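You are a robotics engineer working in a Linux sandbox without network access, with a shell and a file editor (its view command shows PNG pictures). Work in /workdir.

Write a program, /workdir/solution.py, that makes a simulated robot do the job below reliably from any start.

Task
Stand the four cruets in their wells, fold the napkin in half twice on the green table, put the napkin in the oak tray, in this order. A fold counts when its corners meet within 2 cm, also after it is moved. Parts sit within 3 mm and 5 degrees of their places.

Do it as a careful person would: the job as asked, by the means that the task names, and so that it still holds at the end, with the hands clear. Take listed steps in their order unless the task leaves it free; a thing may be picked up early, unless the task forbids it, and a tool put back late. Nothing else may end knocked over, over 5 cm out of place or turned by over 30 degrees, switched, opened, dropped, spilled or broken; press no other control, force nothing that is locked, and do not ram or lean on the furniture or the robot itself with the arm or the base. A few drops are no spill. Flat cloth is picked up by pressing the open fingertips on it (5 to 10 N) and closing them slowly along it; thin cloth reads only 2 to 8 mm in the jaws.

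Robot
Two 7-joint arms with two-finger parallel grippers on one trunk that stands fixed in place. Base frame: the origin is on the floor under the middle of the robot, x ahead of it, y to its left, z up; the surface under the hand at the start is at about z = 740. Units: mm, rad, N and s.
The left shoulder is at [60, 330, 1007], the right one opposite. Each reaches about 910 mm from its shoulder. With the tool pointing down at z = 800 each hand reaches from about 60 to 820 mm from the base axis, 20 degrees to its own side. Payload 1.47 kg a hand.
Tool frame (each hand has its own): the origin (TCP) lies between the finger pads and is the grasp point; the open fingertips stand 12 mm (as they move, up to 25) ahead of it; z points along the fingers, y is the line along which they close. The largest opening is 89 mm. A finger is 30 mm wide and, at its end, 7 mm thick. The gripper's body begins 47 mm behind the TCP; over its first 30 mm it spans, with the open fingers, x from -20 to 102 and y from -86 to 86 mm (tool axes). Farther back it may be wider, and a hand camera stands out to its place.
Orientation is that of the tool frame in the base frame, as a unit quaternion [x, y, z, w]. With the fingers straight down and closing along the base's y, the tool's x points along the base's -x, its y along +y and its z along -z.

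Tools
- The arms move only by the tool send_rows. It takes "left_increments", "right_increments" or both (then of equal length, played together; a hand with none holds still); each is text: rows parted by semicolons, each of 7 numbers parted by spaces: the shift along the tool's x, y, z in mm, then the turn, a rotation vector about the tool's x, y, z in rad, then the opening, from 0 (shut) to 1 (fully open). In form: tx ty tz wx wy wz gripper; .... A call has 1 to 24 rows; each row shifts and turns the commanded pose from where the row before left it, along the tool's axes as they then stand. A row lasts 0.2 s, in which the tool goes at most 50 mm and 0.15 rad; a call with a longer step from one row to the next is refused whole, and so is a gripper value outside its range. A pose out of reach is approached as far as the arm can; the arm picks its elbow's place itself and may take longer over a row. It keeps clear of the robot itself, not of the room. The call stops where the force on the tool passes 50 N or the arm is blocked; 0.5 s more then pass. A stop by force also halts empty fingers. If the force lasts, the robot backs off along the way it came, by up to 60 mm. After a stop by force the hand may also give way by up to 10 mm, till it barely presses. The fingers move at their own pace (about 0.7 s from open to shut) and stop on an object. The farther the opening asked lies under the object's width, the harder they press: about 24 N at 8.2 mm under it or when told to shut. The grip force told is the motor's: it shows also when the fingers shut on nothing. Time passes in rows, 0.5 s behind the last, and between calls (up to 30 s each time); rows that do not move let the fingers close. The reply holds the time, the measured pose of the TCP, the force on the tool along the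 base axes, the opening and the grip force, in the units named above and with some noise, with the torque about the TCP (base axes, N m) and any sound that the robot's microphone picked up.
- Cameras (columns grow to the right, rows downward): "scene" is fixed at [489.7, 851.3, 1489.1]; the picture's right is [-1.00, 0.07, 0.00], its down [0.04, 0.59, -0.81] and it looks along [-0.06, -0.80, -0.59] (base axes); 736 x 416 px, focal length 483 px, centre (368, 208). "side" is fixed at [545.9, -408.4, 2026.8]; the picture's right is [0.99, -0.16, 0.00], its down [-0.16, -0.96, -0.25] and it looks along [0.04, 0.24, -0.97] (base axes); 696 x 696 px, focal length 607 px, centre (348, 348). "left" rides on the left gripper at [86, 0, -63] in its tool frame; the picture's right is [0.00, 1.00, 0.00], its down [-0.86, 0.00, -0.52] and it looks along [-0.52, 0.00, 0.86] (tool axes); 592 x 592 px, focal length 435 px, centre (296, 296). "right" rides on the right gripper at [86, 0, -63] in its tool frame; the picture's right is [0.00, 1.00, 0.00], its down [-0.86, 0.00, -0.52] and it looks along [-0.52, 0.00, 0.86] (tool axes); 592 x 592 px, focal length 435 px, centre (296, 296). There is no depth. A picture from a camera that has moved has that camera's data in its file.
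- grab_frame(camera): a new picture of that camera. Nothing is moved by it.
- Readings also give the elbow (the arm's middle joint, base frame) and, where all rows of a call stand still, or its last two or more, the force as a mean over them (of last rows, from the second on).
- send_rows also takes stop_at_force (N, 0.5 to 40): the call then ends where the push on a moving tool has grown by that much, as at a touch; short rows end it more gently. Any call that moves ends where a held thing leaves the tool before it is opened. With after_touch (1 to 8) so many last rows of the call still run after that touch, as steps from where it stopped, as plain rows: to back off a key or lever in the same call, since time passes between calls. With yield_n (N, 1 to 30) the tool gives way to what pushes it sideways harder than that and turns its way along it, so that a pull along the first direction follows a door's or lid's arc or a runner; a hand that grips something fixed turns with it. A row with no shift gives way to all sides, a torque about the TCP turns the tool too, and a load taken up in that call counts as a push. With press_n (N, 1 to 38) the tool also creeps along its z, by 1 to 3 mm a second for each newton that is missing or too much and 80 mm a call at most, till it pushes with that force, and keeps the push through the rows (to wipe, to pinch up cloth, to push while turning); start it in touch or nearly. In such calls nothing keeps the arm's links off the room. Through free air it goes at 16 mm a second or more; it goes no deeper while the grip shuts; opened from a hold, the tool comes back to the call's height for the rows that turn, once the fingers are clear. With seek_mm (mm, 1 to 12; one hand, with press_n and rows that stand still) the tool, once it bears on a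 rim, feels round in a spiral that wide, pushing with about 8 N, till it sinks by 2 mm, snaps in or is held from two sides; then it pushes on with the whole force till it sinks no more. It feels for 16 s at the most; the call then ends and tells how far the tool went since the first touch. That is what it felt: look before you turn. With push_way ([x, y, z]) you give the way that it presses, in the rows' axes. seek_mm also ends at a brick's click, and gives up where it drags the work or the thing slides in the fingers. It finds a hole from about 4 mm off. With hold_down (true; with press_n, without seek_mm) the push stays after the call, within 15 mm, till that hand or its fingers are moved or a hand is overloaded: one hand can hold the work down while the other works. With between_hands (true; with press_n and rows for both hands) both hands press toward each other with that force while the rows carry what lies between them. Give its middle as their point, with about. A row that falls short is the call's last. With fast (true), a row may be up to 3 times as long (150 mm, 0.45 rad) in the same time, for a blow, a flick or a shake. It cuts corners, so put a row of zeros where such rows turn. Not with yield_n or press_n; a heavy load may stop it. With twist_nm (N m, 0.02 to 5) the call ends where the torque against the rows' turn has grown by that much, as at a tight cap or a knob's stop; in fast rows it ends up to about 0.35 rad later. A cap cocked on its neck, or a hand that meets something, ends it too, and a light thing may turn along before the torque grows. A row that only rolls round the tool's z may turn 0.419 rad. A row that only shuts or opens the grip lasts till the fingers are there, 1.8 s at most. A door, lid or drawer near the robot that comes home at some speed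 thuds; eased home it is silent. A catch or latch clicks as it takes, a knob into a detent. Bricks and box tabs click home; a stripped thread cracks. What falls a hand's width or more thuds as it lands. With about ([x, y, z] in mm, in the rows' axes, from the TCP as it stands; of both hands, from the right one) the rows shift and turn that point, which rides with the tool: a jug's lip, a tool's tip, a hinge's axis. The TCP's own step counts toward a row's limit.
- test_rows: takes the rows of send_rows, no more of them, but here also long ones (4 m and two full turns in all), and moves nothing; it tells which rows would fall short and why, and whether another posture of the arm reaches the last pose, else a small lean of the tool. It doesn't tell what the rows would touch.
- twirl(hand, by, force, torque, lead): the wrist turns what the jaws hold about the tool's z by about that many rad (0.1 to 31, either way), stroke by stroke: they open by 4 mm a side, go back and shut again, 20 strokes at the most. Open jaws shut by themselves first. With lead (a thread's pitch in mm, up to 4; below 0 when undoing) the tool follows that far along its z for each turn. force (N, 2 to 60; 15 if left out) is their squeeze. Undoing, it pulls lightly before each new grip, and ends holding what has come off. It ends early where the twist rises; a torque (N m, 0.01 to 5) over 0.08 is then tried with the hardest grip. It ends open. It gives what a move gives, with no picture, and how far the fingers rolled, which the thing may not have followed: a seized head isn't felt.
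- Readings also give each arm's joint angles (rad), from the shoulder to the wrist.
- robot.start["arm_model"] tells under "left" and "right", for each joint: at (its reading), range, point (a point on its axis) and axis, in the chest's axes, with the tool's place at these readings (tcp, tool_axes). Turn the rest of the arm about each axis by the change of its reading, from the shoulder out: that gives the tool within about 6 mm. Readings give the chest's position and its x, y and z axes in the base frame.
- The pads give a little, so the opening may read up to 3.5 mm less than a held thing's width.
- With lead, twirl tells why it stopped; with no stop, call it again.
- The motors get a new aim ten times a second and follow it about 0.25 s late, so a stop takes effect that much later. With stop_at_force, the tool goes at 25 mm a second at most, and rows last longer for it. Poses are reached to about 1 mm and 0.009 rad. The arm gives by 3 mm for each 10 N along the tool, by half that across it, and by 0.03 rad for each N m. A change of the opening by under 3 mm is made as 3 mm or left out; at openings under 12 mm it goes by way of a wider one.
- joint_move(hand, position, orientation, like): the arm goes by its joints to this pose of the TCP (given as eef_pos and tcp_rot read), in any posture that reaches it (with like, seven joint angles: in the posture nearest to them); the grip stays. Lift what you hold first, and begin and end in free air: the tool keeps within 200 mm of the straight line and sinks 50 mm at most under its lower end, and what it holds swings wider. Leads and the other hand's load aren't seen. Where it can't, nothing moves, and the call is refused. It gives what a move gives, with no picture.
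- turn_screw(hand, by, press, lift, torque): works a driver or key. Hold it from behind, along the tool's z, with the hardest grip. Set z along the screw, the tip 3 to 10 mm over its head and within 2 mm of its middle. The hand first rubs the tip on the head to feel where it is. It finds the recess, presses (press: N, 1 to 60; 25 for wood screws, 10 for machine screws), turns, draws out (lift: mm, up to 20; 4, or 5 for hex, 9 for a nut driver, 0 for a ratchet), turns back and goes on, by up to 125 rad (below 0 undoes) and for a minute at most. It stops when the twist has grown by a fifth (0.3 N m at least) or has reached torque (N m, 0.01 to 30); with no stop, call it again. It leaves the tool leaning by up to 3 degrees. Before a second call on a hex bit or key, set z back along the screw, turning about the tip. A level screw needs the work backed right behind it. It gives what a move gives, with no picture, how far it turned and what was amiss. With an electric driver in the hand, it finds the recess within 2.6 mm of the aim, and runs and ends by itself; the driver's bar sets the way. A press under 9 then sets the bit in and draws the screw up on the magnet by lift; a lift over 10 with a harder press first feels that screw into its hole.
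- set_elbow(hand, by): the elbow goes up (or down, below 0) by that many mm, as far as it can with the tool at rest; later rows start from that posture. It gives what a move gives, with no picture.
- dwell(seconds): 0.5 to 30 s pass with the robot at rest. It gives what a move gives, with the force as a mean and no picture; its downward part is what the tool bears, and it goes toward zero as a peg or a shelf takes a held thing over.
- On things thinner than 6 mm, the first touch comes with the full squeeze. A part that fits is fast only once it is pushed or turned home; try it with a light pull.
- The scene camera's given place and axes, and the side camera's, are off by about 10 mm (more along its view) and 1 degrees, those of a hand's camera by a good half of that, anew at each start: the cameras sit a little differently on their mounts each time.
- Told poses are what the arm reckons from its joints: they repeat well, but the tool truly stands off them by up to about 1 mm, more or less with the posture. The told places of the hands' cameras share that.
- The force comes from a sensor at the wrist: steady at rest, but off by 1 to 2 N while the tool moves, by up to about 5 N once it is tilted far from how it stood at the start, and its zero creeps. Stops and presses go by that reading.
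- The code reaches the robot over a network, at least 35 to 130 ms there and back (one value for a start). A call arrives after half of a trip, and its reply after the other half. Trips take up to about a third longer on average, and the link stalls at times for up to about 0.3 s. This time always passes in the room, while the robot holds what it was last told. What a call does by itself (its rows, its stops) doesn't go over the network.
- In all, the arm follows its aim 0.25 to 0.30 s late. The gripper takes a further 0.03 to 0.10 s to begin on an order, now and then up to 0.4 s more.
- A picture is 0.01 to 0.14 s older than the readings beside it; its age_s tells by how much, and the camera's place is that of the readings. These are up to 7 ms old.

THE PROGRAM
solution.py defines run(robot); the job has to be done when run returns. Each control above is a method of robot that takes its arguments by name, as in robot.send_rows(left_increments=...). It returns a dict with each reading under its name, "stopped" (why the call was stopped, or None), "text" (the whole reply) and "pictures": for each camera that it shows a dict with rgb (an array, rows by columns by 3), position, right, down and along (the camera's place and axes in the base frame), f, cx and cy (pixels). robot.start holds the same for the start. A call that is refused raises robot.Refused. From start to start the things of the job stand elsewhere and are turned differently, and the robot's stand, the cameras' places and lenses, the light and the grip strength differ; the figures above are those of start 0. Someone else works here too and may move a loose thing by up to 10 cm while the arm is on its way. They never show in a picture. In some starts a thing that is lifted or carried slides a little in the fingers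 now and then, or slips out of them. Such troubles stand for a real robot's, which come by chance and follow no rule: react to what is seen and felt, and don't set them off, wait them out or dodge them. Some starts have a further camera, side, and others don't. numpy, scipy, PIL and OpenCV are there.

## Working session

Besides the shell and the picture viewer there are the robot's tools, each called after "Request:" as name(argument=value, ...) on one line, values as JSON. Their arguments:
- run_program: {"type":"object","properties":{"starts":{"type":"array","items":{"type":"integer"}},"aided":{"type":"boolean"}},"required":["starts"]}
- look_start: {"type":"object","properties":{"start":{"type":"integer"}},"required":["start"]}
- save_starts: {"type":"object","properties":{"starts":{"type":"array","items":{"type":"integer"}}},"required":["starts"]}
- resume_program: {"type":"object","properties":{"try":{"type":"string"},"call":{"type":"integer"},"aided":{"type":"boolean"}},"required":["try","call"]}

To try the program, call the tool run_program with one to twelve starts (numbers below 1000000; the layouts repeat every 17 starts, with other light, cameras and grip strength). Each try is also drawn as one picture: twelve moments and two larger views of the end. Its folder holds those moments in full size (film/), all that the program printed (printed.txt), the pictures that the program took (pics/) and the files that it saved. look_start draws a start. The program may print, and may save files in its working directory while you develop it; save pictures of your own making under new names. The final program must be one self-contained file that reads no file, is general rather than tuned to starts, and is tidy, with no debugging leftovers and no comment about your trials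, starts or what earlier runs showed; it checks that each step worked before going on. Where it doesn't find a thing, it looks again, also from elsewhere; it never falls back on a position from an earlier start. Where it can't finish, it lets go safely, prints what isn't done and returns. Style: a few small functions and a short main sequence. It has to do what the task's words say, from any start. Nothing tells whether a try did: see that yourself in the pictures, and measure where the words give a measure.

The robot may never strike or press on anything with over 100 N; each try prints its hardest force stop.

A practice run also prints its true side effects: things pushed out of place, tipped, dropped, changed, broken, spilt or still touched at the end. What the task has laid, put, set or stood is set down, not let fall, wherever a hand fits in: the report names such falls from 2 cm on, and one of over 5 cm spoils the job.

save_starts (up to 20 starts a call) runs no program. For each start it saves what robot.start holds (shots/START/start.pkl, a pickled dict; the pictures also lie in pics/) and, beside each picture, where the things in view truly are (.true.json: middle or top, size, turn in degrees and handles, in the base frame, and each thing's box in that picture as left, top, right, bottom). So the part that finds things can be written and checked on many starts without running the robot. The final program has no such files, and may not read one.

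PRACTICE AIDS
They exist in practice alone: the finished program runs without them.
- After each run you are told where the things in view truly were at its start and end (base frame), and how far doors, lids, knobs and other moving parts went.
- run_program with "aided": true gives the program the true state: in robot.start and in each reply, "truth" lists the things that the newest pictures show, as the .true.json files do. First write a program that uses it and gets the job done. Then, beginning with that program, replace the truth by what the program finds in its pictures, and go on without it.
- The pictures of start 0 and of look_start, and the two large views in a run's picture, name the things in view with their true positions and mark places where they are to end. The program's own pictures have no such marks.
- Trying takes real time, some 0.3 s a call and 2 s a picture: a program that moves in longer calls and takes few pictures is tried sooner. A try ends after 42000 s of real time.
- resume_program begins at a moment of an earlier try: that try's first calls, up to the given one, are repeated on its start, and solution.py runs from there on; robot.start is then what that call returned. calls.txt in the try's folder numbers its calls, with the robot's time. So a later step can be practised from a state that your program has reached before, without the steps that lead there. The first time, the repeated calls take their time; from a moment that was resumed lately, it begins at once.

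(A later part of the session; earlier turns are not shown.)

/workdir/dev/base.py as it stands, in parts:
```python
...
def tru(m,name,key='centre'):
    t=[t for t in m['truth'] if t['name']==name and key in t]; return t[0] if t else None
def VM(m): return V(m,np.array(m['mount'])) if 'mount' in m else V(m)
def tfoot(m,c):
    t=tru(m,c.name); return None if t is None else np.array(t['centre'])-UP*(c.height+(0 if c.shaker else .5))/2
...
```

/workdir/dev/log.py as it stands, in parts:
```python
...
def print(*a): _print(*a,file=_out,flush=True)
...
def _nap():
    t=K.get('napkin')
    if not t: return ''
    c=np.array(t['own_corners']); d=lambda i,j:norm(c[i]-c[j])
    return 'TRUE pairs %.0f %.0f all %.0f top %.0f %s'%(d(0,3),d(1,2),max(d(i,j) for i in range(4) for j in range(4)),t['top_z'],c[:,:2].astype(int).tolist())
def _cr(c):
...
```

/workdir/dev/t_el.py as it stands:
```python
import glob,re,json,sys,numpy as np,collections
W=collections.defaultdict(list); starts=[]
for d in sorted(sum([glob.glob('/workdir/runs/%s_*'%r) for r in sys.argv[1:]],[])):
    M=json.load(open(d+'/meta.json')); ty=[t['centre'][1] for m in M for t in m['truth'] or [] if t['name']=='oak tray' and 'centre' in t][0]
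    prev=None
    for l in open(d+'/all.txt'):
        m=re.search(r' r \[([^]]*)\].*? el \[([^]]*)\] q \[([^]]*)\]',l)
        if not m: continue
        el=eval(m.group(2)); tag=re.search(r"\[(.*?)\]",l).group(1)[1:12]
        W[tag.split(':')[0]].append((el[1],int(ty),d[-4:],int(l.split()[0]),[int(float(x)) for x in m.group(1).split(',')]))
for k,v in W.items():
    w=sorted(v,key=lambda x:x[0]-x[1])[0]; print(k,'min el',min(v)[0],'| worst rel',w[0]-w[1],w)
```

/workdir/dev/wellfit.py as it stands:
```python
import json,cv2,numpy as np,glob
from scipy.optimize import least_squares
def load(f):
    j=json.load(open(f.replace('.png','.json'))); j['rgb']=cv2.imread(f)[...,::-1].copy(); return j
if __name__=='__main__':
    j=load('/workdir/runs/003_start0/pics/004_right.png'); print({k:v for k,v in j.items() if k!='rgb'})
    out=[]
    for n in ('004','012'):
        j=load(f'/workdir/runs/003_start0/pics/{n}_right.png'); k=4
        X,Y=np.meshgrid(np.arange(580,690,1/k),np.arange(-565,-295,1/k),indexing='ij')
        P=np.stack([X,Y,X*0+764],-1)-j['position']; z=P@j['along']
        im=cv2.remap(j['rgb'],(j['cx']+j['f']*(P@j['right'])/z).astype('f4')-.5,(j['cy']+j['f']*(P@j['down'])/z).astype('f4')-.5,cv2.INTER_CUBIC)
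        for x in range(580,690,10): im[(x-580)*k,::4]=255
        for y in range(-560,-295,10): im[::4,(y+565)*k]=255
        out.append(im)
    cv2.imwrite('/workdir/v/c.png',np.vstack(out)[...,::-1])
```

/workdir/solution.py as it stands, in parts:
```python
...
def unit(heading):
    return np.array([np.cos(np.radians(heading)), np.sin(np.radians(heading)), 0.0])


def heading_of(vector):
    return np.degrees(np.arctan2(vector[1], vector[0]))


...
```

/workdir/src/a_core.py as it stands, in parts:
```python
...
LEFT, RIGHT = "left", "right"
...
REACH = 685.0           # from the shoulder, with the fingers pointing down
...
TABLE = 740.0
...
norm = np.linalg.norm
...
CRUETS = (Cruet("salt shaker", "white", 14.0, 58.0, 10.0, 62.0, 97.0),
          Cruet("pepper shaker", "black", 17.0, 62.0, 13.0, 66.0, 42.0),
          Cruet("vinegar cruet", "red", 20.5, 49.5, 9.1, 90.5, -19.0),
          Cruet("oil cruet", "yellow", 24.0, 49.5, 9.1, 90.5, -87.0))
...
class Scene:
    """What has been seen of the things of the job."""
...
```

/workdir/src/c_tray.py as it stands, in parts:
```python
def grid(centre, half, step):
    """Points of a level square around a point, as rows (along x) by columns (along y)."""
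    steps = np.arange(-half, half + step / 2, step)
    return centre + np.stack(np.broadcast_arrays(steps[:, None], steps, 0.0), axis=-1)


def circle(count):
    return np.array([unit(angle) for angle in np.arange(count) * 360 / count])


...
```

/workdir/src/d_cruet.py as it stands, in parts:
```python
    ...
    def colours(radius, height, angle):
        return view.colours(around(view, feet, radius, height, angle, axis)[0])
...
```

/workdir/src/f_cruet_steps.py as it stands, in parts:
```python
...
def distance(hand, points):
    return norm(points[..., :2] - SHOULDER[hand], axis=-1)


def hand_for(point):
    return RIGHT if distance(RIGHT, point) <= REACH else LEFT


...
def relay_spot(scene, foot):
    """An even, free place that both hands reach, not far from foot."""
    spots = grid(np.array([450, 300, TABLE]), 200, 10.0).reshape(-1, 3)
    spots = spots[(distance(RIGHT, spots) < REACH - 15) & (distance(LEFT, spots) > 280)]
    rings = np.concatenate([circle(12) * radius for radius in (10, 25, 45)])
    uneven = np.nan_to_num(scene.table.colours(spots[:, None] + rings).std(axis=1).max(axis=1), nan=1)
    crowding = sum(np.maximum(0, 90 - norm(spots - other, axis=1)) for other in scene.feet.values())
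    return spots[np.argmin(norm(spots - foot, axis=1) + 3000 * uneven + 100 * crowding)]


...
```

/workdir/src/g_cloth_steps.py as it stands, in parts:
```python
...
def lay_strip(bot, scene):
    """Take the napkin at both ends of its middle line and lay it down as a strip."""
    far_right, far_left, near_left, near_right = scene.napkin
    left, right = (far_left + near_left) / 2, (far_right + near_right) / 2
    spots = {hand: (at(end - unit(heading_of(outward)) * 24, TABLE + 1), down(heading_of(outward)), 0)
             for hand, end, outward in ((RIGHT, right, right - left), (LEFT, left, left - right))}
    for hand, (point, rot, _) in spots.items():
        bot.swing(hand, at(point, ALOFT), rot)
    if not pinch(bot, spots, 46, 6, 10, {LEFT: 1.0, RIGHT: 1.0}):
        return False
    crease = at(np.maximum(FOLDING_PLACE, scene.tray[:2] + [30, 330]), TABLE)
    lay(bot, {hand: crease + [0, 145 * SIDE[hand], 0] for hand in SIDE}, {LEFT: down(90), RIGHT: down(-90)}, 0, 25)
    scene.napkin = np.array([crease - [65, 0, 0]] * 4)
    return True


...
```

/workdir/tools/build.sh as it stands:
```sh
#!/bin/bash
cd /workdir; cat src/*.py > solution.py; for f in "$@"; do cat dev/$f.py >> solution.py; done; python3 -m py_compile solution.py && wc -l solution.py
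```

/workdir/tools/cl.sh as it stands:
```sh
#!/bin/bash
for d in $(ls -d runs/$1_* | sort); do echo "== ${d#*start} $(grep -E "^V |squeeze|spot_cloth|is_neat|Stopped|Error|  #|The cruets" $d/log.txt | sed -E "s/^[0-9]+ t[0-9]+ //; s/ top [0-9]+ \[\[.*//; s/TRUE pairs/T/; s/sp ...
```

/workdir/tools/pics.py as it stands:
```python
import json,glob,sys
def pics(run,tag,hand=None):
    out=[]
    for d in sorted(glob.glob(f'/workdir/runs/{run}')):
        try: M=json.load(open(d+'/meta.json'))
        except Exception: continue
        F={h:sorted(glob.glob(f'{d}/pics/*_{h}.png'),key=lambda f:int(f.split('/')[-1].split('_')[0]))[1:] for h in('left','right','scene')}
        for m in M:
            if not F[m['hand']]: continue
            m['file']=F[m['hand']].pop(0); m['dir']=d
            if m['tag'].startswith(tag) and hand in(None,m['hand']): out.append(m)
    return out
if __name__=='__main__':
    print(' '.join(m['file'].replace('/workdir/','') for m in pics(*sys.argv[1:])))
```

Request:
run_program(starts=[3436,3426,3433,3453,3455,3457,3459,3460,3462,3465], aided=true)

```text
start 3436: the program ran to its end; ended at 102 s after 60 calls; force stops 0; side effects: none; picture: runs/033_start3436/film.png
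truly, at the start (base frame, mm): salt shaker middle [296.0, 328.0, 771.0], turned -48.0 degrees; pepper shaker middle [296.0, 390.0, 773.0], turned -177.0 degrees; vinegar cruet middle [480.0, 376.0, 785.0], turned 64.0 degrees; oil cruet middle [706.0, 302.0, 785.0], turned 84.0 degrees; napkin middle [445.0, 82.0, 741.0], its own corners [[636.0, -60.0, 741.0], [586.0, 273.0, 741.0], [254.0, 222.0, 741.0], [300.0, -105.0, 741.0]], 100% lying open; green table top [595.0, 17.0, 740.0], turned 90.0 degrees; oak tray top [374.0, -280.0, 748.0], turned 90.0 degrees; oak tray middle [410.0, -280.0, 752.0], turned -90.0 degrees
truly, at the end (base frame, mm): salt shaker middle [296.0, 328.0, 771.0], turned -48.0 degrees; pepper shaker middle [296.0, 390.0, 773.0], turned -177.0 degrees; vinegar cruet middle [480.0, 376.0, 785.0], turned 64.0 degrees; oil cruet middle [706.0, 302.0, 785.0], turned 84.0 degrees; napkin middle [500.0, 46.0, 742.0], its own corners [[435.0, -132.0, 741.0], [419.0, 207.0, 741.0], [418.0, 218.0, 741.0], [420.0, -121.0, 741.0]], 51% lying open; green table top [595.0, 17.0, 740.0], turned 90.0 degrees; oak tray top [374.0, -280.0, 748.0], turned 90.0 degrees

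start 3426: the program ran to its end; ended at 411 s after 201 calls; force stops 0; side effects: none; picture: runs/033_start3426/film.png
truly, at the start (base frame, mm): salt shaker middle [593.0, 268.0, 771.0], turned 112.0 degrees; pepper shaker middle [343.0, 316.0, 773.0], turned -168.0 degrees; vinegar cruet middle [490.0, 387.0, 785.0], turned 1.0 degrees; oil cruet middle [766.0, 340.0, 785.0], turned -51.0 degrees; napkin middle [447.0, 63.0, 741.0], its own corners [[642.0, -74.0, 741.0], [583.0, 257.0, 741.0], [253.0, 198.0, 741.0], [307.0, -129.0, 741.0]], 100% lying open; green table top [645.0, -33.0, 740.0], turned 90.0 degrees; oak tray top [424.0, -330.0, 748.0], turned 90.0 degrees; oak tray middle [460.0, -330.0, 752.0], turned -90.0 degrees; tray leaflet middle [850.0, -193.0, 873.0], turned -98.0 degrees
truly, at the end (base frame, mm): salt shaker middle [593.0, 268.0, 771.0], turned 112.0 degrees; pepper shaker middle [343.0, 316.0, 773.0], turned -168.0 degrees; vinegar cruet middle [490.0, 387.0, 785.0], turned 1.0 degrees; oil cruet middle [766.0, 340.0, 785.0], turned -51.0 degrees; napkin middle [508.0, 6.0, 744.0], its own corners [[409.0, -117.0, 741.0], [449.0, 155.0, 741.0], [450.0, 153.0, 742.0], [406.0, -86.0, 741.0]], 40% lying open; green table top [645.0, -33.0, 740.0], turned 90.0 degrees; oak tray top [424.0, -330.0, 748.0], turned 90.0 degrees

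start 3433: the program ran to its end; ended at 108 s after 60 calls; force stops 0; side effects: none; picture: runs/033_start3433/film.png
truly, at the start (base frame, mm): salt shaker middle [389.0, 217.0, 771.0], turned 177.0 degrees; pepper shaker middle [458.0, 300.0, 773.0], turned -67.0 degrees; vinegar cruet middle [601.0, 383.0, 785.0], turned -100.0 degrees; oil cruet middle [683.0, 265.0, 785.0], turned 56.0 degrees; napkin middle [578.0, 68.0, 742.0], its own corners [[768.0, -73.0, 741.0], [723.0, 249.0, 741.0], [390.0, 204.0, 740.0], [432.0, -116.0, 741.0]], 98% lying open; green table top [745.0, -33.0, 740.0], turned 90.0 degrees; oak tray top [524.0, -330.0, 748.0], turned 90.0 degrees; oak tray middle [560.0, -330.0, 752.0], turned -90.0 degrees
truly, at the end (base frame, mm): salt shaker middle [389.0, 217.0, 771.0], turned 177.0 degrees; pepper shaker middle [458.0, 300.0, 773.0], turned -67.0 degrees; vinegar cruet middle [601.0, 383.0, 785.0], turned -100.0 degrees; oil cruet middle [683.0, 265.0, 785.0], turned 56.0 degrees; napkin middle [522.0, 6.0, 742.0], its own corners [[459.0, -173.0, 741.0], [441.0, 166.0, 741.0], [443.0, 179.0, 741.0], [441.0, -158.0, 741.0]], 52% lying open; green table top [745.0, -33.0, 740.0], turned 90.0 degrees; oak tray top [524.0, -330.0, 748.0], turned 90.0 degrees

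start 3453: the program ran to its end; ended at 168 s after 92 calls; force stops 0; side effects: none; picture: runs/033_start3453/film.png
truly, at the start (base frame, mm): salt shaker middle [296.0, 328.0, 771.0], turned -48.0 degrees; pepper shaker middle [296.0, 390.0, 773.0], turned -177.0 degrees; vinegar cruet middle [480.0, 376.0, 785.0], turned 64.0 degrees; oil cruet middle [706.0, 302.0, 785.0], turned 84.0 degrees; napkin middle [445.0, 82.0, 741.0], its own corners [[636.0, -60.0, 741.0], [586.0, 272.0, 741.0], [254.0, 222.0, 741.0], [300.0, -106.0, 741.0]], 100% lying open; green table top [595.0, 17.0, 740.0], turned 90.0 degrees; oak tray top [374.0, -280.0, 748.0], turned 90.0 degrees; oak tray middle [410.0, -280.0, 752.0], turned -90.0 degrees; tray leaflet middle [816.0, -183.0, 873.0], turned -99.0 degrees
truly, at the end (base frame, mm): salt shaker middle [296.0, 328.0, 771.0], turned -48.0 degrees; pepper shaker middle [296.0, 390.0, 773.0], turned -177.0 degrees; vinegar cruet middle [480.0, 376.0, 785.0], turned 64.0 degrees; oil cruet middle [706.0, 302.0, 785.0], turned 84.0 degrees; napkin middle [512.0, 87.0, 747.0], its own corners [[543.0, 155.0, 741.0], [506.0, 206.0, 741.0], [411.0, 158.0, 741.0], [419.0, 152.0, 741.0]], 29% lying open; green table top [595.0, 17.0, 740.0], turned 90.0 degrees; oak tray top [374.0, -280.0, 748.0], turned 90.0 degrees

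start 3455: the program ran to its end; ended at 420 s after 206 calls; force stops 0; side effects: none; picture: runs/033_start3455/film.png
truly, at the start (base frame, mm): salt shaker middle [575.0, 254.0, 771.0], turned 114.0 degrees; pepper shaker middle [456.0, 369.0, 773.0], turned 58.0 degrees; vinegar cruet middle [427.0, 229.0, 785.0], turned -125.0 degrees; oil cruet middle [605.0, 356.0, 785.0], turned -62.0 degrees; napkin middle [563.0, 6.0, 741.0], its own corners [[766.0, -120.0, 741.0], [689.0, 205.0, 741.0], [362.0, 130.0, 741.0], [435.0, -193.0, 741.0]], 100% lying open; green table top [745.0, -33.0, 740.0], turned 90.0 degrees; oak tray top [524.0, -330.0, 748.0], turned 90.0 degrees; oak tray middle [560.0, -330.0, 752.0], turned -90.0 degrees
truly, at the end (base frame, mm): salt shaker middle [575.0, 254.0, 771.0], turned 114.0 degrees; pepper shaker middle [456.0, 369.0, 773.0], turned 58.0 degrees; vinegar cruet middle [427.0, 229.0, 785.0], turned -125.0 degrees; oil cruet middle [605.0, 356.0, 785.0], turned -62.0 degrees; napkin middle [534.0, 90.0, 748.0], its own corners [[463.0, 227.0, 741.0], [450.0, 106.0, 741.0], [436.0, 56.0, 741.0], [441.0, 188.0, 741.0]], 30% lying open; green table top [745.0, -33.0, 740.0], turned 90.0 degrees; oak tray top [524.0, -330.0, 748.0], turned 90.0 degrees

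start 3457: the program ran to its end; ended at 180 s after 92 calls; force stops 0; side effects: none; picture: runs/033_start3457/film.png
truly, at the start (base frame, mm): salt shaker middle [663.0, 227.0, 771.0], turned 57.0 degrees; pepper shaker middle [487.0, 255.0, 773.0], turned 172.0 degrees; vinegar cruet middle [361.0, 366.0, 785.0], turned -7.0 degrees; oil cruet middle [251.0, 401.0, 785.0], turned -129.0 degrees; napkin middle [408.0, 55.0, 741.0], its own corners [[592.0, -96.0, 741.0], [558.0, 238.0, 741.0], [224.0, 204.0, 741.0], [254.0, -125.0, 741.0]], 100% lying open; green table top [595.0, -33.0, 740.0], turned 90.0 degrees; oak tray top [374.0, -330.0, 748.0], turned 90.0 degrees; oak tray middle [410.0, -330.0, 752.0], turned -90.0 degrees
truly, at the end (base frame, mm): salt shaker middle [663.0, 227.0, 771.0], turned 57.0 degrees; pepper shaker middle [487.0, 255.0, 773.0], turned 172.0 degrees; vinegar cruet middle [361.0, 366.0, 785.0], turned -7.0 degrees; oil cruet middle [251.0, 401.0, 785.0], turned -129.0 degrees; napkin middle [495.0, 39.0, 742.0], its own corners [[416.0, 120.0, 741.0], [415.0, 121.0, 742.0], [413.0, 122.0, 743.0], [413.0, 111.0, 741.0]], 25% lying open; green table top [595.0, -33.0, 740.0], turned 90.0 degrees; oak tray top [374.0, -330.0, 748.0], turned 90.0 degrees

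start 3459: the program ran to its end; ended at 116 s after 67 calls; force stops 0; side effects: none; picture: runs/033_start3459/film.png
truly, at the start (base frame, mm): salt shaker middle [315.0, 330.0, 771.0], turned -113.0 degrees; pepper shaker middle [484.0, 406.0, 773.0], turned 5.0 degrees; vinegar cruet middle [437.0, 273.0, 785.0], turned 61.0 degrees; oil cruet middle [549.0, 379.0, 785.0], turned -164.0 degrees; napkin middle [428.0, 4.0, 741.0], its own corners [[613.0, -146.0, 741.0], [577.0, 188.0, 741.0], [243.0, 152.0, 741.0], [275.0, -177.0, 741.0]], 100% lying open; green table top [595.0, -33.0, 740.0], turned 90.0 degrees; oak tray top [374.0, -330.0, 748.0], turned 90.0 degrees; oak tray middle [410.0, -330.0, 752.0], turned -90.0 degrees; tray leaflet middle [802.0, -276.0, 873.0], turned -79.0 degrees
truly, at the end (base frame, mm): salt shaker middle [315.0, 330.0, 771.0], turned -113.0 degrees; pepper shaker middle [484.0, 406.0, 773.0], turned 5.0 degrees; vinegar cruet middle [437.0, 273.0, 785.0], turned 61.0 degrees; oil cruet middle [549.0, 379.0, 785.0], turned -164.0 degrees; napkin middle [504.0, 11.0, 742.0], its own corners [[432.0, -163.0, 741.0], [429.0, 176.0, 741.0], [431.0, 185.0, 741.0], [419.0, -153.0, 741.0]], 51% lying open; green table top [595.0, -33.0, 740.0], turned 90.0 degrees; oak tray top [374.0, -330.0, 748.0], turned 90.0 degrees

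start 3460: the program ran to its end; ended at 105 s after 62 calls; force stops 0; side effects: none; picture: runs/033_start3460/film.png
truly, at the start (base frame, mm): salt shaker middle [593.0, 268.0, 771.0], turned 112.0 degrees; pepper shaker middle [343.0, 316.0, 773.0], turned -168.0 degrees; vinegar cruet middle [490.0, 387.0, 785.0], turned 1.0 degrees; oil cruet middle [766.0, 340.0, 785.0], turned -51.0 degrees; napkin middle [447.0, 63.0, 741.0], its own corners [[642.0, -74.0, 741.0], [583.0, 257.0, 741.0], [253.0, 198.0, 741.0], [307.0, -129.0, 741.0]], 100% lying open; green table top [645.0, -33.0, 740.0], turned 90.0 degrees; oak tray top [424.0, -330.0, 748.0], turned 90.0 degrees; oak tray middle [460.0, -330.0, 752.0], turned -90.0 degrees
truly, at the end (base frame, mm): salt shaker middle [593.0, 268.0, 771.0], turned 112.0 degrees; pepper shaker middle [343.0, 316.0, 773.0], turned -168.0 degrees; vinegar cruet middle [490.0, 387.0, 785.0], turned 1.0 degrees; oil cruet middle [766.0, 340.0, 785.0], turned -51.0 degrees; napkin middle [511.0, 0.0, 743.0], its own corners [[474.0, -184.0, 741.0], [428.0, 148.0, 741.0], [422.0, 175.0, 741.0], [421.0, -162.0, 741.0]], 51% lying open; green table top [645.0, -33.0, 740.0], turned 90.0 degrees; oak tray top [424.0, -330.0, 748.0], turned 90.0 degrees

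start 3462: the program ran to its end; ended at 104 s after 63 calls; force stops 0; side effects: none; picture: runs/033_start3462/film.png
truly, at the start (base frame, mm): salt shaker middle [424.0, 228.0, 771.0], turned 151.0 degrees; pepper shaker middle [724.0, 218.0, 773.0], turned 13.0 degrees; vinegar cruet middle [520.0, 232.0, 785.0], turned 95.0 degrees; oil cruet middle [713.0, 292.0, 785.0], turned -131.0 degrees; napkin middle [518.0, 11.0, 741.0], its own corners [[707.0, -134.0, 741.0], [661.0, 200.0, 741.0], [329.0, 154.0, 741.0], [371.0, -174.0, 741.0]], 100% lying open; green table top [695.0, -33.0, 740.0], turned 90.0 degrees; oak tray top [474.0, -330.0, 748.0], turned 90.0 degrees; oak tray middle [510.0, -330.0, 752.0], turned -90.0 degrees
truly, at the end (base frame, mm): salt shaker middle [424.0, 228.0, 771.0], turned 151.0 degrees; pepper shaker middle [724.0, 218.0, 773.0], turned 13.0 degrees; vinegar cruet middle [520.0, 232.0, 785.0], turned 95.0 degrees; oil cruet middle [713.0, 292.0, 785.0], turned -131.0 degrees; napkin middle [508.0, 17.0, 742.0], its own corners [[433.0, -156.0, 741.0], [438.0, 183.0, 741.0], [436.0, 193.0, 741.0], [418.0, -145.0, 741.0]], 51% lying open; green table top [695.0, -33.0, 740.0], turned 90.0 degrees; oak tray top [474.0, -330.0, 748.0], turned 90.0 degrees

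start 3465: the program ran to its end; ended at 106 s after 64 calls; force stops 0; side effects: none; picture: runs/033_start3465/film.png
truly, at the start (base frame, mm): salt shaker middle [550.0, 281.0, 771.0], turned -129.0 degrees; pepper shaker middle [653.0, 342.0, 773.0], turned 91.0 degrees; vinegar cruet middle [408.0, 330.0, 785.0], turned 123.0 degrees; oil cruet middle [737.0, 279.0, 785.0], turned -90.0 degrees; napkin middle [521.0, 6.0, 741.0], its own corners [[701.0, -150.0, 741.0], [675.0, 186.0, 741.0], [341.0, 160.0, 741.0], [363.0, -171.0, 741.0]], 100% lying open; green table top [695.0, -33.0, 740.0], turned 90.0 degrees; oak tray top [474.0, -330.0, 748.0], turned 90.0 degrees; oak tray middle [510.0, -330.0, 752.0], turned -90.0 degrees
truly, at the end (base frame, mm): salt shaker middle [550.0, 281.0, 771.0], turned -129.0 degrees; pepper shaker middle [653.0, 342.0, 773.0], turned 91.0 degrees; vinegar cruet middle [408.0, 330.0, 785.0], turned 123.0 degrees; oil cruet middle [737.0, 279.0, 785.0], turned -90.0 degrees; napkin middle [498.0, 10.0, 741.0], its own corners [[419.0, -160.0, 741.0], [424.0, 179.0, 741.0], [420.0, 180.0, 742.0], [419.0, -158.0, 742.0]], 51% lying open; green table top [695.0, -33.0, 740.0], turned 90.0 degrees; oak tray top [474.0, -330.0, 748.0], turned 90.0 degrees
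```

```bash
cd /workdir; for d in runs/033_*; do echo "== ${d#*start} $(grep -E "^V |squeeze|spot_cloth|is_neat|Stopped|Error|Failed|  #" $d/log.txt | sed -E "s/^[0-9]+ t[0-9]+ //; s/ top [0-9]+ \[\[.*//; s/TRUE pairs/T/; s/spot_cloth \[\[.*\]\] \[/[/; s/squeeze//; s/\('[lr]', ([0-9.]+), [0-9.]+\)/\1/g; s/\. / /g; s/is_neat True/ok/; s/is_neat False/NO/; s/ all [0-9]+//" | cut -c1-70 | head -9 | tr '\n' ';')"; done; python3 dev/t_el.py 033 | cut -c1-120; grep -c leant runs/033_*/log.txt | tr '\n' ' '
```

```text
== 3426 [333 334 328 340.] 0.88 T 339 335; 2.1 2.1;[332 334 339 395.] 0.84 T 319 318;[333 341 334 354.] 0.70 T 319 318; 2.1 2.1;[336 167 339 166.] 0.92 T 4 1;ok; 2.9 2.1;[333 165 332 168.] 0.67 T 10 1;
== 3433 [315 338 326 341.] 0.88 T 339 336; 1.9 1.9;[319 344 332 319.] 0.57 T 316 314; 1.9 1.9;[326 167 357 189.] 0.78 T 23 13;NO;    raise Failed("the corners of the first fold do not meet");<run_path>.Failed: the corners of the first fold do not meet;
== 3436 [326 336 332 340.] 0.89 T 339 336; 2.1 2.1;[329 318 336 323.] 0.84 T 319 318; 2.1 2.1;[325 176 352 179.] 0.72 T 19 11;NO;    raise Failed("the corners of the first fold do not meet");<run_path>.Failed: the corners of the first fold do not meet;
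== 3453 [324 335 330 339.] 0.89 T 339 336; 2.1 2.1;[330 345 333 317.] 0.64 T 320 319; 2.1 2.1;[334 170 342 176.] 0.89 T 11 4;ok; 3.1 4.5;[175 204 165 172.] 0.78 T 124 106;NO;
== 3455 [325 338 332 340.] 0.88 T 339 335; 2.0 2.0;[325 322 336 322.] 0.75 T 318 318; 2.0 2.0;[329 166 340 180.] 0.83 T 2 6;ok; 2.8 2.4;[322 171 320 165.] 0.84 T 1 9; 2.8 2.8;
== 3457 [349 338 329 340.] 0.75 T 339 336; 1.9 1.9;[331 319 335 325.] 0.84 T 320 319; 1.9 1.9;[326 167 340 179.] 0.89 T 1 2;ok; 2.9 4.1;[168 167 170 169.] 0.97 T 9 2;ok;
== 3459 [327 337 331 340.] 0.88 T 339 336; 2.0 2.0;[332 314 334 323.] 0.88 T 318 318; 2.0 2.0;[325 167 350 180.] 0.80 T 16 9;NO;    raise Failed("the corners of the first fold do not meet");<run_path>.Failed: the corners of the first fold do not meet;
== 3460 [332 333 327 339.] 0.86 T 339 335; 2.0 2.0;[332 339 334 338.] 0.62 T 319 319; 6.4 2.0;[339 172 367 167.] 0.75 T 57 28;NO;    raise Failed("the corners of the first fold do not meet");<run_path>.Failed: the corners of the first fold do not meet;
== 3462 [326 338 332 340.] 0.89 T 338 335; 2.0 2.0;[332 322 336 320.] 0.88 T 318 318; 2.0 2.0;[331 170 351 183.] 0.79 T 19 10;NO;    raise Failed("the corners of the first fold do not meet");<run_path>.Failed: the corners of the first fold do not meet;
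== 3465 [326 337 332 340.] 0.88 T 339 335; 2.0 2.0;[331 318 335 323.] 0.85 T 318 319; 2.0 2.0;[326 168 340 167.] 0.80 T 2 4;NO;    raise Failed("the corners of the first fold do not meet");<run_path>.Failed: the corners of the first fold do not meet;
find_tray' min el -367 | worst rel -37 (-367, -330, '3462', 5, [401, -151, 1028])
measure_tra min el -217 | worst rel 77 (-203, -280, '3436', 8, [534, -250, 929])
find_napkin min el -364 | worst rel -66 (-346, -280, '3453', 26, [412, -99, 1017])
lay_strip' min el -320 | worst rel -5 (-285, -280, '3436', 44, [468, -60, 915])
pinch' min el -287 | worst rel 24 (-256, -280, '3453', 51, [461, -58, 804])
release' min el -316 | worst rel -23 (-303, -280, '3453', 82, [425, -31, 837])
lay' min el -379 | worst rel -70 (-350, -280, '3436', 52, [334, -96, 939])
lay_pack' min el -290 | worst rel 24 (-256, -280, '3453', 69, [423, 58, 992])
squeeze' min el -274 | worst rel 38 (-242, -280, '3453', 38, [464, -55, 765])
runs/033_start3426/log.txt:0 runs/033_start3433/log.txt:0 runs/033_start3436/log.txt:0 runs/033_start3453/log.txt:0 runs/033_start3455/log.txt:0 runs/033_start3457/log.txt:0 runs/033_start3459/log.txt:0 runs/033_start3460/log.txt:0 runs/033_start3462/log.txt:0 runs/033_start3465/log.txt:0 
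```

```bash
cd /workdir; python3 - <<'EOF'
import glob,re,numpy as np
for d in sorted(glob.glob('runs/025_*')+glob.glob('runs/01[6-9]_*')+glob.glob('runs/02[01]_*')):
    try: A=open(d+'/all.txt').read().split('\n'); L=open(d+'/log.txt').read()
    except Exception: continue
    p=[l for l in A if "'pinch'" in l]
    S=[np.array([float(x) for x in m.split()]) for m in re.findall(r"set_down \[([^]]*)\]",L)]
    if len(p)<4 or 'insert' not in L: continue
    P=[np.array(eval(x))[:2] for x in re.findall(r" [lr] \[([^]]*)\] F",p[2])]
    print(d[5:],'pinch',P[0].round(),re.findall(r"gap ([0-9.]+) ",p[3]),'relays',[(s[:2]-P[0]).round().astype(int).tolist() for s in S])
EOF
```

```text
019_start3179 pinch [512.  51.] ['2.0', '3.2'] relays [[-3, 70], [-72, 69], [-3, 68]]
019_start3180 pinch [456.   2.] ['2.0', '2.0'] relays [[95, 117], [93, 119]]
019_start3181 pinch [427. 220.] ['1.9', '1.9'] relays [[-108, -40], [-108, -40], [-109, -41], [-48, -29], [103, -89]]
019_start3183 pinch [534. 142.] ['2.3', '2.0'] relays [[-83, -42], [-83, -42], [-83, -42]]
019_start3188 pinch [425. 200.] ['2.0', '2.0'] relays [[135, -90], [-64, 59], [5, -19], [136, -90]]
019_start3190 pinch [501. 150.] ['2.3', '2.3'] relays [[39, -20], [39, -19], [39, -20]]
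019_start3191 pinch [578. 119.] ['1.9', '1.9'] relays [[-88, 59], [-108, 60], [-90, 61]]
019_start3192 pinch [402. 107.] ['2.0', '2.0'] relays [[38, 113], [48, 102]]
019_start3193 pinch [511. 145.] ['2.4', '2.0'] relays [[-112, 95], [-109, 94], [-141, 95], [39, -25]]
019_start3195 pinch [562. 210.] ['2.0', '2.0'] relays [[-112, -50], [-82, -39], [-71, -39]]
025_start3298 pinch [511.  50.] ['2.2', '2.2'] relays [[-20, 90], [121, -220], [-41, 80], [-21, 91]]
025_start3299 pinch [458.   4.] ['2.0', '2.0'] relays [[102, 105], [91, 116]]
025_start3300 pinch [427. 220.] ['5.4', '2.0'] relays [[-117, -41], [32, -20], [102, -90]]
025_start3301 pinch [469. 110.] ['2.1', '2.1'] relays [[102, -10], [102, -11], [2, 69]]
025_start3303 pinch [425. 119.] ['2.0', '2.0'] relays [[125, -8], [45, -19]]
025_start3304 pinch [397. 192.] ['2.0', '2.0'] relays [[115, -92], [116, -93], [133, -261], [134, -261], [83, -92], [-58, 67], [-56, 68]]
025_start3305 pinch [574.  68.] ['2.0', '2.0'] relays [[-173, 152], [-174, 151]]
025_start3306 pinch [416. 141.] ['2.0', '2.0'] relays [[-86, 100], [-56, 70], [-57, 70], [-57, 68]]
025_start3308 pinch [382.  60.] ['2.0', '2.0'] relays [[-43, 200]]
025_start3310 pinch [577. 120.] ['1.9', '1.9'] relays [[-106, 60], [-107, 60], [-107, 59]]
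025_start3312 pinch [512. 144.] ['1.9', '1.9'] relays [[-62, 66], [-62, 66], [-141, 95], [-62, 67]]
025_start3313 pinch [395. 104.] ['2.1', '2.1'] relays [[125, 7], [-85, 66]]
```

```bash
cd /workdir; cat > dev/t_relay.py <<'EOF'
exec(open('/workdir/dev/base.py').read())
import json
def spot(scene,foot,radii,w=1):
    spots = grid(np.array([450, 300, TABLE]), 200, 10.0).reshape(-1, 3)
    spots = spots[(distance(RIGHT, spots) < REACH - 15) & (distance(LEFT, spots) > 280)]
    rings = np.concatenate([circle(12) * radius for radius in radii])
    uneven = np.nan_to_num(scene.table.colours(spots[:, None] + rings).std(axis=1).max(axis=1), nan=1)
    crowding = sum(np.maximum(0, 90 - norm(spots - other, axis=1)) for other in scene.feet.values())
    return spots[np.argmin(norm(spots - foot, axis=1) + 3000 * uneven + 100 * crowding)]
for d in sorted(glob.glob('/workdir/runs/025_*')+glob.glob('/workdir/runs/019_*')):
    M=pics(d.split('/')[-1],'','left'); S=[m for m in M if 'survey' in m['tag']]
    v=VM(S[0]); v.mount=np.array(M[2]['mount']); nap=tru(S[0],'napkin') or tru(S[1],'napkin'); C=np.array(nap['own_corners'])
    feet={c:next(tfoot(m,c) for m in S if tru(m,c.name)) for c in CRUETS}
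    pin=(C[1]+C[2])/2; pin=pin+(C.mean(axis=0)-pin)/170*24; out=[]
    for radii in ((10,25,45),(10,25,50,80)):
        sc=Scene(feet=dict(feet),table=v); o=[]
        for c in CRUETS:
            f=sc.feet.pop(c)
            if hand_for(f)==LEFT:
                s=spot(sc,f,radii); on=cv2.pointPolygonTest(C[:,:2].astype(np.float32),tuple(s[:2]),True); o.append('%d,%d:%d/%d'%(*s[:2],norm((s-pin)[:2]),on))
        out.append(' '.join(dict.fromkeys(o)))
    print(d[-4:],' || '.join(out))
EOF
python3 dev/t_relay.py
```

```text
3179 510,120:63/-38 440,120:93/-49 || 460,150:105/-76 390,150:150/-86
3180 550,120:147/-78 || 540,130:148/-88
3181 320,180:112/51 380,190:55/50 530,130:142/76 || 350,140:111/83 500,150:106/103 510,150:114/93
3183 450,100:92/48 || 570,100:59/75
3188 560,110:167/48 360,260:83/-42 430,180:25/48 || 530,100:150/79 530,110:143/77Traceback (most recent call last):
  File "/workdir/dev/t_relay.py", line 12, in <module>
    v=VM(S[0]); v.mount=np.array(M[2]['mount']); nap=tru(S[0],'napkin') or tru(S[1],'napkin'); C=np.array(nap['own_corners'])
                                 ~^^^
IndexError: list index out of range
```

```bash
cd /workdir; sed -i "s/v.mount=np.array(M\[2\]\['mount'\]);/v.mount=np.array(M[min(2,len(M)-1)]['mount']);/" dev/t_relay.py; python3 dev/t_relay.py | tail -n +6
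```

```text
3189 520,140:160/-29 || 310,160:123/-89
3190 540,130:48/52 || 570,100:89/86
3191 490,180:100/-44 470,180:117/-47 || 570,100:24/46 300,180:279/-119 450,210:150/-79
3192 440,220:114/-77 450,210:109/-65 || 430,220:111/-78
3193 400,240:142/-75 370,240:166/-77 550,120:49/56 || 570,100:78/77 380,240:158/-76
3194 520,100:128/43 500,100:108/51 || 320,180:102/-61
3195 450,160:118/51 480,170:86/45 490,170:77/47 || 570,100:104/127
3298 490,140:85/-61 470,130:82/-54 || 460,150:105/-76 390,150:150/-86
3299 560,110:146/-67 550,120:147/-78 || 540,130:148/-88
3300 310,180:121/49 460,200:43/53 530,130:142/76 || 350,140:111/83 500,170:93/88 510,150:114/93
3301 570,100:104/56 470,180:66/-40 || 380,200:122/-77 560,100:94/54
3303 550,110:127/44 470,100:52/53 || 510,100:89/59 490,100:70/56
3304 510,100:152/61 480,100:130/91 340,260:82/-43 || 480,100:130/91 470,100:124/101 320,100:122/86
3305 400,220:226/-146 || 430,220:204/-142
3306 330,240:124/-78 360,210:82/-45 || 330,250:132/-88
3308 340,260:204/-181 || 300,180:145/-110
3310 470,180:117/-47 || 440,180:144/-51
3312 450,210:85/-41 370,240:166/-77 || 380,240:158/-76 570,100:77/77
3313 520,110:128/41 310,170:102/-53 || 290,170:119/-57
```

```bash
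cd /workdir; python3 - <<'EOF'
p='src/f_cruet_steps.py'; s=open(p).read()
def rep(a,b):
    global s
    assert a in s,a; s=s.replace(a,b)
rep('for radius in (10, 25, 45)])','for radius in (10, 25, 50, 80)])')
rep('"""An even, free place that both hands reach, not far from foot."""','"""An even, free place that both hands reach: not far from foot, but well off the edges of table and napkin."""')
open(p,'w').write(s)
EOF
tools/build.sh; cat src/d_cruet.py; python3 - <<'EOF'
import ast,re
s=open('/workdir/solution.py').read(); t=ast.parse(s)
names=[n.name for n in ast.walk(t) if isinstance(n,(ast.FunctionDef,ast.ClassDef))]+[x.id for n in t.body if isinstance(n,ast.Assign) for x in ast.walk(n.targets[0]) if isinstance(x,ast.Name)]+['replace','field']
print('unused',[n for n in names if len(re.findall(r'\b'+n+r'\b',s))<2])
for f in ast.walk(t):
    if isinstance(f,ast.FunctionDef):
        used={n.id for n in ast.walk(f) if isinstance(n,ast.Name) and isinstance(n.ctx,ast.Load)}
        st={n.id for n in ast.walk(f) if isinstance(n,ast.Name) and isinstance(n.ctx,ast.Store)}|{a.arg for a in f.args.args}
        u=st-used-{'_','self'}
        if u: print(f.name,u)
print(max(len(l) for l in s.split('\n')), max(f.end_lineno-f.lineno for f in ast.walk(t) if isinstance(f,ast.FunctionDef)))
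EOF
```

```text
1148 solution.py


def around(view, feet, radius, height, angle, axis=UP):
    """Points on cylinders that rise from feet, by the angle from the camera's side; and their normals."""
    side = np.cross(axis, view.eye - feet)[..., None, :]
    side, angle = side / norm(side, axis=-1, keepdims=True), np.radians(np.reshape(angle, (-1, 1)))
    normals = np.cross(side, axis) * np.cos(angle) + side * np.sin(angle)
    return feet[..., None, :] + normals * np.reshape(radius, (-1, 1)) + axis * np.reshape(height, (-1, 1)), normals


def silhouette(view, cruet, feet, count=10):
    """The edges that a standing cruet shows: foot, sides, top and the rim of a shaker's cap."""
    front, whole = np.linspace(-70, 70, count), np.arange(2 * count) * 180 / count
    graze = np.degrees(np.arccos(min(0.9, cruet.radius / np.median(norm((view.eye - feet)[..., :2], axis=-1)))))
    parts = [(cruet.radius, 2.0, front), (cruet.top, cruet.height, whole)]
    parts += [(cruet.radius, np.linspace(8, cruet.shoulder, count), angle) for angle in (-graze, graze)]
    if cruet.shaker:
        parts += [(cruet.radius, cruet.shoulder, whole * 0.75 - 128), (cruet.radius, cruet.shoulder - 8, front)]
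    else:
        parts += [(cruet.radius, cruet.shoulder, side * np.linspace(95, 120, count // 3)) for side in (-1, 1)]
    return around(view, feet, *np.concatenate([np.broadcast_arrays(*part) for part in parts], axis=1))


def fallen_silhouette(view, cruet, feet, axis):
    """The edges that a cruet on its side shows: its flanks, both ends and the rim of its cap or cork."""
    heights = np.linspace(4, cruet.height - 5, 9)
    radii = np.interp(heights, [cruet.shoulder, cruet.shoulder + 22], [cruet.radius, cruet.top])
    flanks = [around(view, feet, radii, heights, np.full(9, angle), axis) for angle in (-87, 87)]
    rim = (cruet.radius, cruet.height - 12, 12) if cruet.shaker else (cruet.top, cruet.height - 12, 5)
    rings = [around(view, feet, radius, height, np.linspace(-60, 60, count), axis)[0]
             for radius, height, count in ((cruet.radius, 0, 6), (cruet.top, cruet.height, 5), rim)]
    return np.concatenate(flanks + [(points, np.broadcast_to(axis, points.shape)) for points in rings], axis=-2)


def edge_share(view, points, normals):
    """The share of an outline that the picture shows."""
    width, tangents = 1.6 * np.maximum(1, view.grain(points)), np.gradient(points, axis=-2)
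    across = view.contrast(points, normals, width)
    along = view.contrast(points, tangents / norm(tangents, axis=-1, keepdims=True), width)
    in_view = np.maximum(np.sum(across > 0, axis=-1), 0.8 * across.shape[-1])
    return np.tanh(np.maximum(across - along, 0) / 0.15).sum(axis=-1) / in_view


def outlined(view, cruet, feet):
    return edge_share(view, *silhouette(view, cruet, feet, 6))


def coloured(view, cruet, feet, axis=UP):
    """How well the colours fit this cruet at each of the places, from 0 to 1. Backlit, white looks grey."""
    def colours(radius, height, angle):
        return view.colours(around(view, feet, radius, height, angle, axis)[0])
    body = np.median(colours(cruet.radius, np.repeat([24, 35, 46], 3), np.tile([-40, 0, 40], 3)), axis=-2)
    light = np.mean(body - np.median(colours(cruet.radius + 12, 0, np.linspace(-100, 100, 9)), axis=-2), axis=-1)
    glint = colours(cruet.radius - 2, cruet.height - 2, np.linspace(-90, 90, 13)).mean(axis=-1).max(axis=-1)
    red, yellow = body[:, 0] - body[:, 1], body[:, 1] - body[:, 2]
    shaker = [0.45 - red, 0.45 - yellow, glint - np.median(view.image) + 0.3]
    margins = {"white": [light + 0.6, *shaker], "black": [-light, *shaker],
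               "red": [red - 0.02, 0.5 - yellow], "yellow": [yellow - 0.2, 0.45 - red]}[cruet.colour]
    return np.nan_to_num(np.clip(np.min(margins, axis=0) / 0.2, 0, 1))


def likeness(views, cruet, feet):
    """How much the pictures look like this cruet standing at each of the places, from 0 to 1."""
    score = np.zeros(len(feet))
    for view in views:
        top = view.contrast(*around(view, feet, cruet.top + 1, cruet.height, np.arange(8) * 45), 5)
        likely = top.mean(axis=-1) > 0.1
        if likely.any():
            score[likely] += outlined(view, cruet, feet[likely]) * coloured(view, cruet, feet[likely])
    return score / len(views)


def spot_cruet(views, cruet, feet):
    """The foot of a cruet that stands at or near one of these places. None if it is not seen."""
    score = likeness(views, cruet, feet)
    if score.max(initial=0) < 0.56 - 0.06 * len(views):
        return None
    return fit(views, lambda view, foot: silhouette(view, cruet, foot), feet[score.argmax()], np.array([4, 4, 0.01]))[0]


def fallen_likeness(views, cruet, feet, axis):
    """How much the pictures look like this cruet lying with its foot at each of the places, from 0 to 1."""
    score = np.zeros(len(feet))
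    flanks = [view.contrast(*around(view, feet, cruet.radius, 25, [-90, 90], axis), 5) for view in views]
    likely = np.mean(np.minimum(flanks, 0.2), axis=(0, 2)) > 0.14
    if likely.any():
        for view in views:
            share = edge_share(view, *fallen_silhouette(view, cruet, feet[likely], axis))
            score[likely] += share * coloured(view, cruet, feet[likely], axis)
    return score / len(views)


def spot_fallen(views, cruet, places):
    """The foot (None if there is none) and the heading of the top of a cruet that lies at one of these places."""
    def best(middles, headings):
        scores = np.array([fallen_likeness(views, cruet, middles - unit(way) * 30, unit(way)) for way in headings])
        way, middle = np.unravel_index(scores.argmax(), scores.shape)
        return scores.max(), middles[middle], headings[way]
    _, middle, heading = best(places + UP * cruet.radius, np.arange(0, 360, 10))
    either_way = np.add.outer([heading, heading + 180], np.arange(-12, 13, 3)).ravel()
    score, middle, heading = best(grid(middle, 9, 1.0).reshape(-1, 3), either_way)
    lies = score > max(0.55, likeness(views, cruet, places).max())
    return middle - unit(heading) * 30 if lies else None, heading


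def fit_cruets(views, places):
    """Calibrate a camera on the cruets that all of its views show; tells whether that worked."""
    found = {cruet: [spot_cruet([view], cruet, places) for view in views] for cruet in CRUETS}
    found = [(cruet, feet) for cruet, feet in found.items()
             if all(foot is not None for foot in feet) and np.ptp(feet, axis=0).max() < 50]
    if len(found) < 2:
        return False
    sightings = [(view, foot, lambda values, i=i: at(values[2 * i:], TABLE))
                 for i, (_, feet) in enumerate(found) for view, foot in zip(views, feet)]

    def outline(view, values):
        parts = [silhouette(view, cruet, at(values[2 * i:], TABLE)) for i, (cruet, _) in enumerate(found)]
        return np.concatenate(parts, axis=1)
    return calibrate(views, sightings, outline, np.ravel([np.mean(feet, axis=0)[:2] for _, feet in found])) is not None


def fit_foot(view, cruet, foot):
    """The foot of a cruet between the fingers, by its edges alone."""
    feet = grid(foot, 12, 1.5).reshape(-1, 3)
    score = outlined(view, cruet, feet) - 0.012 * norm(feet - foot, axis=1)
    return fit([view], lambda _, values: silhouette(view, cruet, values, 14), feet[score.argmax()],
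               np.array([3, 3, 0.01]), (8, 5, 3))[0]


def fit_sunk(view, cruet, foot):
    """The foot of a held cruet that may have slid down in the fingers."""
    feet, front = foot - UP * np.arange(-3.0, 36)[:, None], np.linspace(-45, 45, 9)
    body = view.colours(around(view, foot, cruet.radius, 8, front)[0])
    inside, outside = (norm(view.colours(around(view, feet, cruet.radius + side, 2, front)[0]) - body, axis=-1)
                       for side in (-1.5, 1.5))
    score = outlined(view, cruet, feet) + np.mean(np.minimum(outside, 0.4) - np.minimum(inside, 0.4), axis=-1)
    return fit([view], lambda _, values: silhouette(view, cruet, values, 14), feet[score.argmax()],
               np.array([0.03, 0.03, 3]), (4, 3))[0]


def stands_in(view, cruet, well):
    """Whether what shows above the well is this cruet, upright and sunk to the floor."""
    sunk = RIM - FLOOR - 2
    showing = replace(cruet, shoulder=cruet.shoulder - sunk, height=cruet.height - sunk)
    feet = grid(at(well, FLOOR + sunk), 14, 1.0).reshape(-1, 3)
    score = outlined(view, showing, feet)
    foot = feet[score.argmax()]
    top = edge_share(view, *around(view, foot, showing.top, showing.height, np.arange(0, 360, 18)))
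    return min(score.max(), top) > 0.55 and norm((foot - well)[:2]) < 8
unused ['run']
take_pack {'far_left', 'near_left'}
120 24
```

```bash
cd /workdir; python3 - <<'EOF'
p='src/g_cloth_steps.py'; s=open(p).read()
a='''        far_right, far_left, near_left, near_right = scene.napkin
        inward = unit(heading_of(far_right - near_right) + 90)'''
assert a in s
s=s.replace(a,a.replace('far_left, near_left','_, _')); open(p,'w').write(s)
EOF
tools/build.sh; rm -rf src_bak_034; cp -r src src_bak_034; cp solution.py solution_v1.py; tail -22 solution.py
```

```text
1148 solution.py
         (fold_again, "fold it in half again"), (put_in_tray, "put it in the tray"))


def let_go(bot):
    """Set down what the hands may hold, and lift them clear."""
    for hand in SIDE:
        if bot.asked[hand] == 0 and bot.gap(hand) > 1:
            bot.go(hand, at(bot.pos(hand), TABLE + 35), stop_at_force=5)
        bot.grip([hand], [min(OPEN, bot.gap(hand) + 20)])
        bot.go(hand, at(bot.pos(hand), max(ALOFT, bot.pos(hand)[2])))


def run(robot):
    bot, scene = Bot(robot), Scene()
    for index, (step, _) in enumerate(STEPS):
        try:
            step(bot, scene)
        except (Failed, robot.Refused) as trouble:
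            let_go(bot)
            print(f"Stopped: {trouble}. Not done: {'; '.join(name for _, name in STEPS[index:])}.")
            return
    print("The cruets stand in their wells and the folded napkin lies in the tray.")
```

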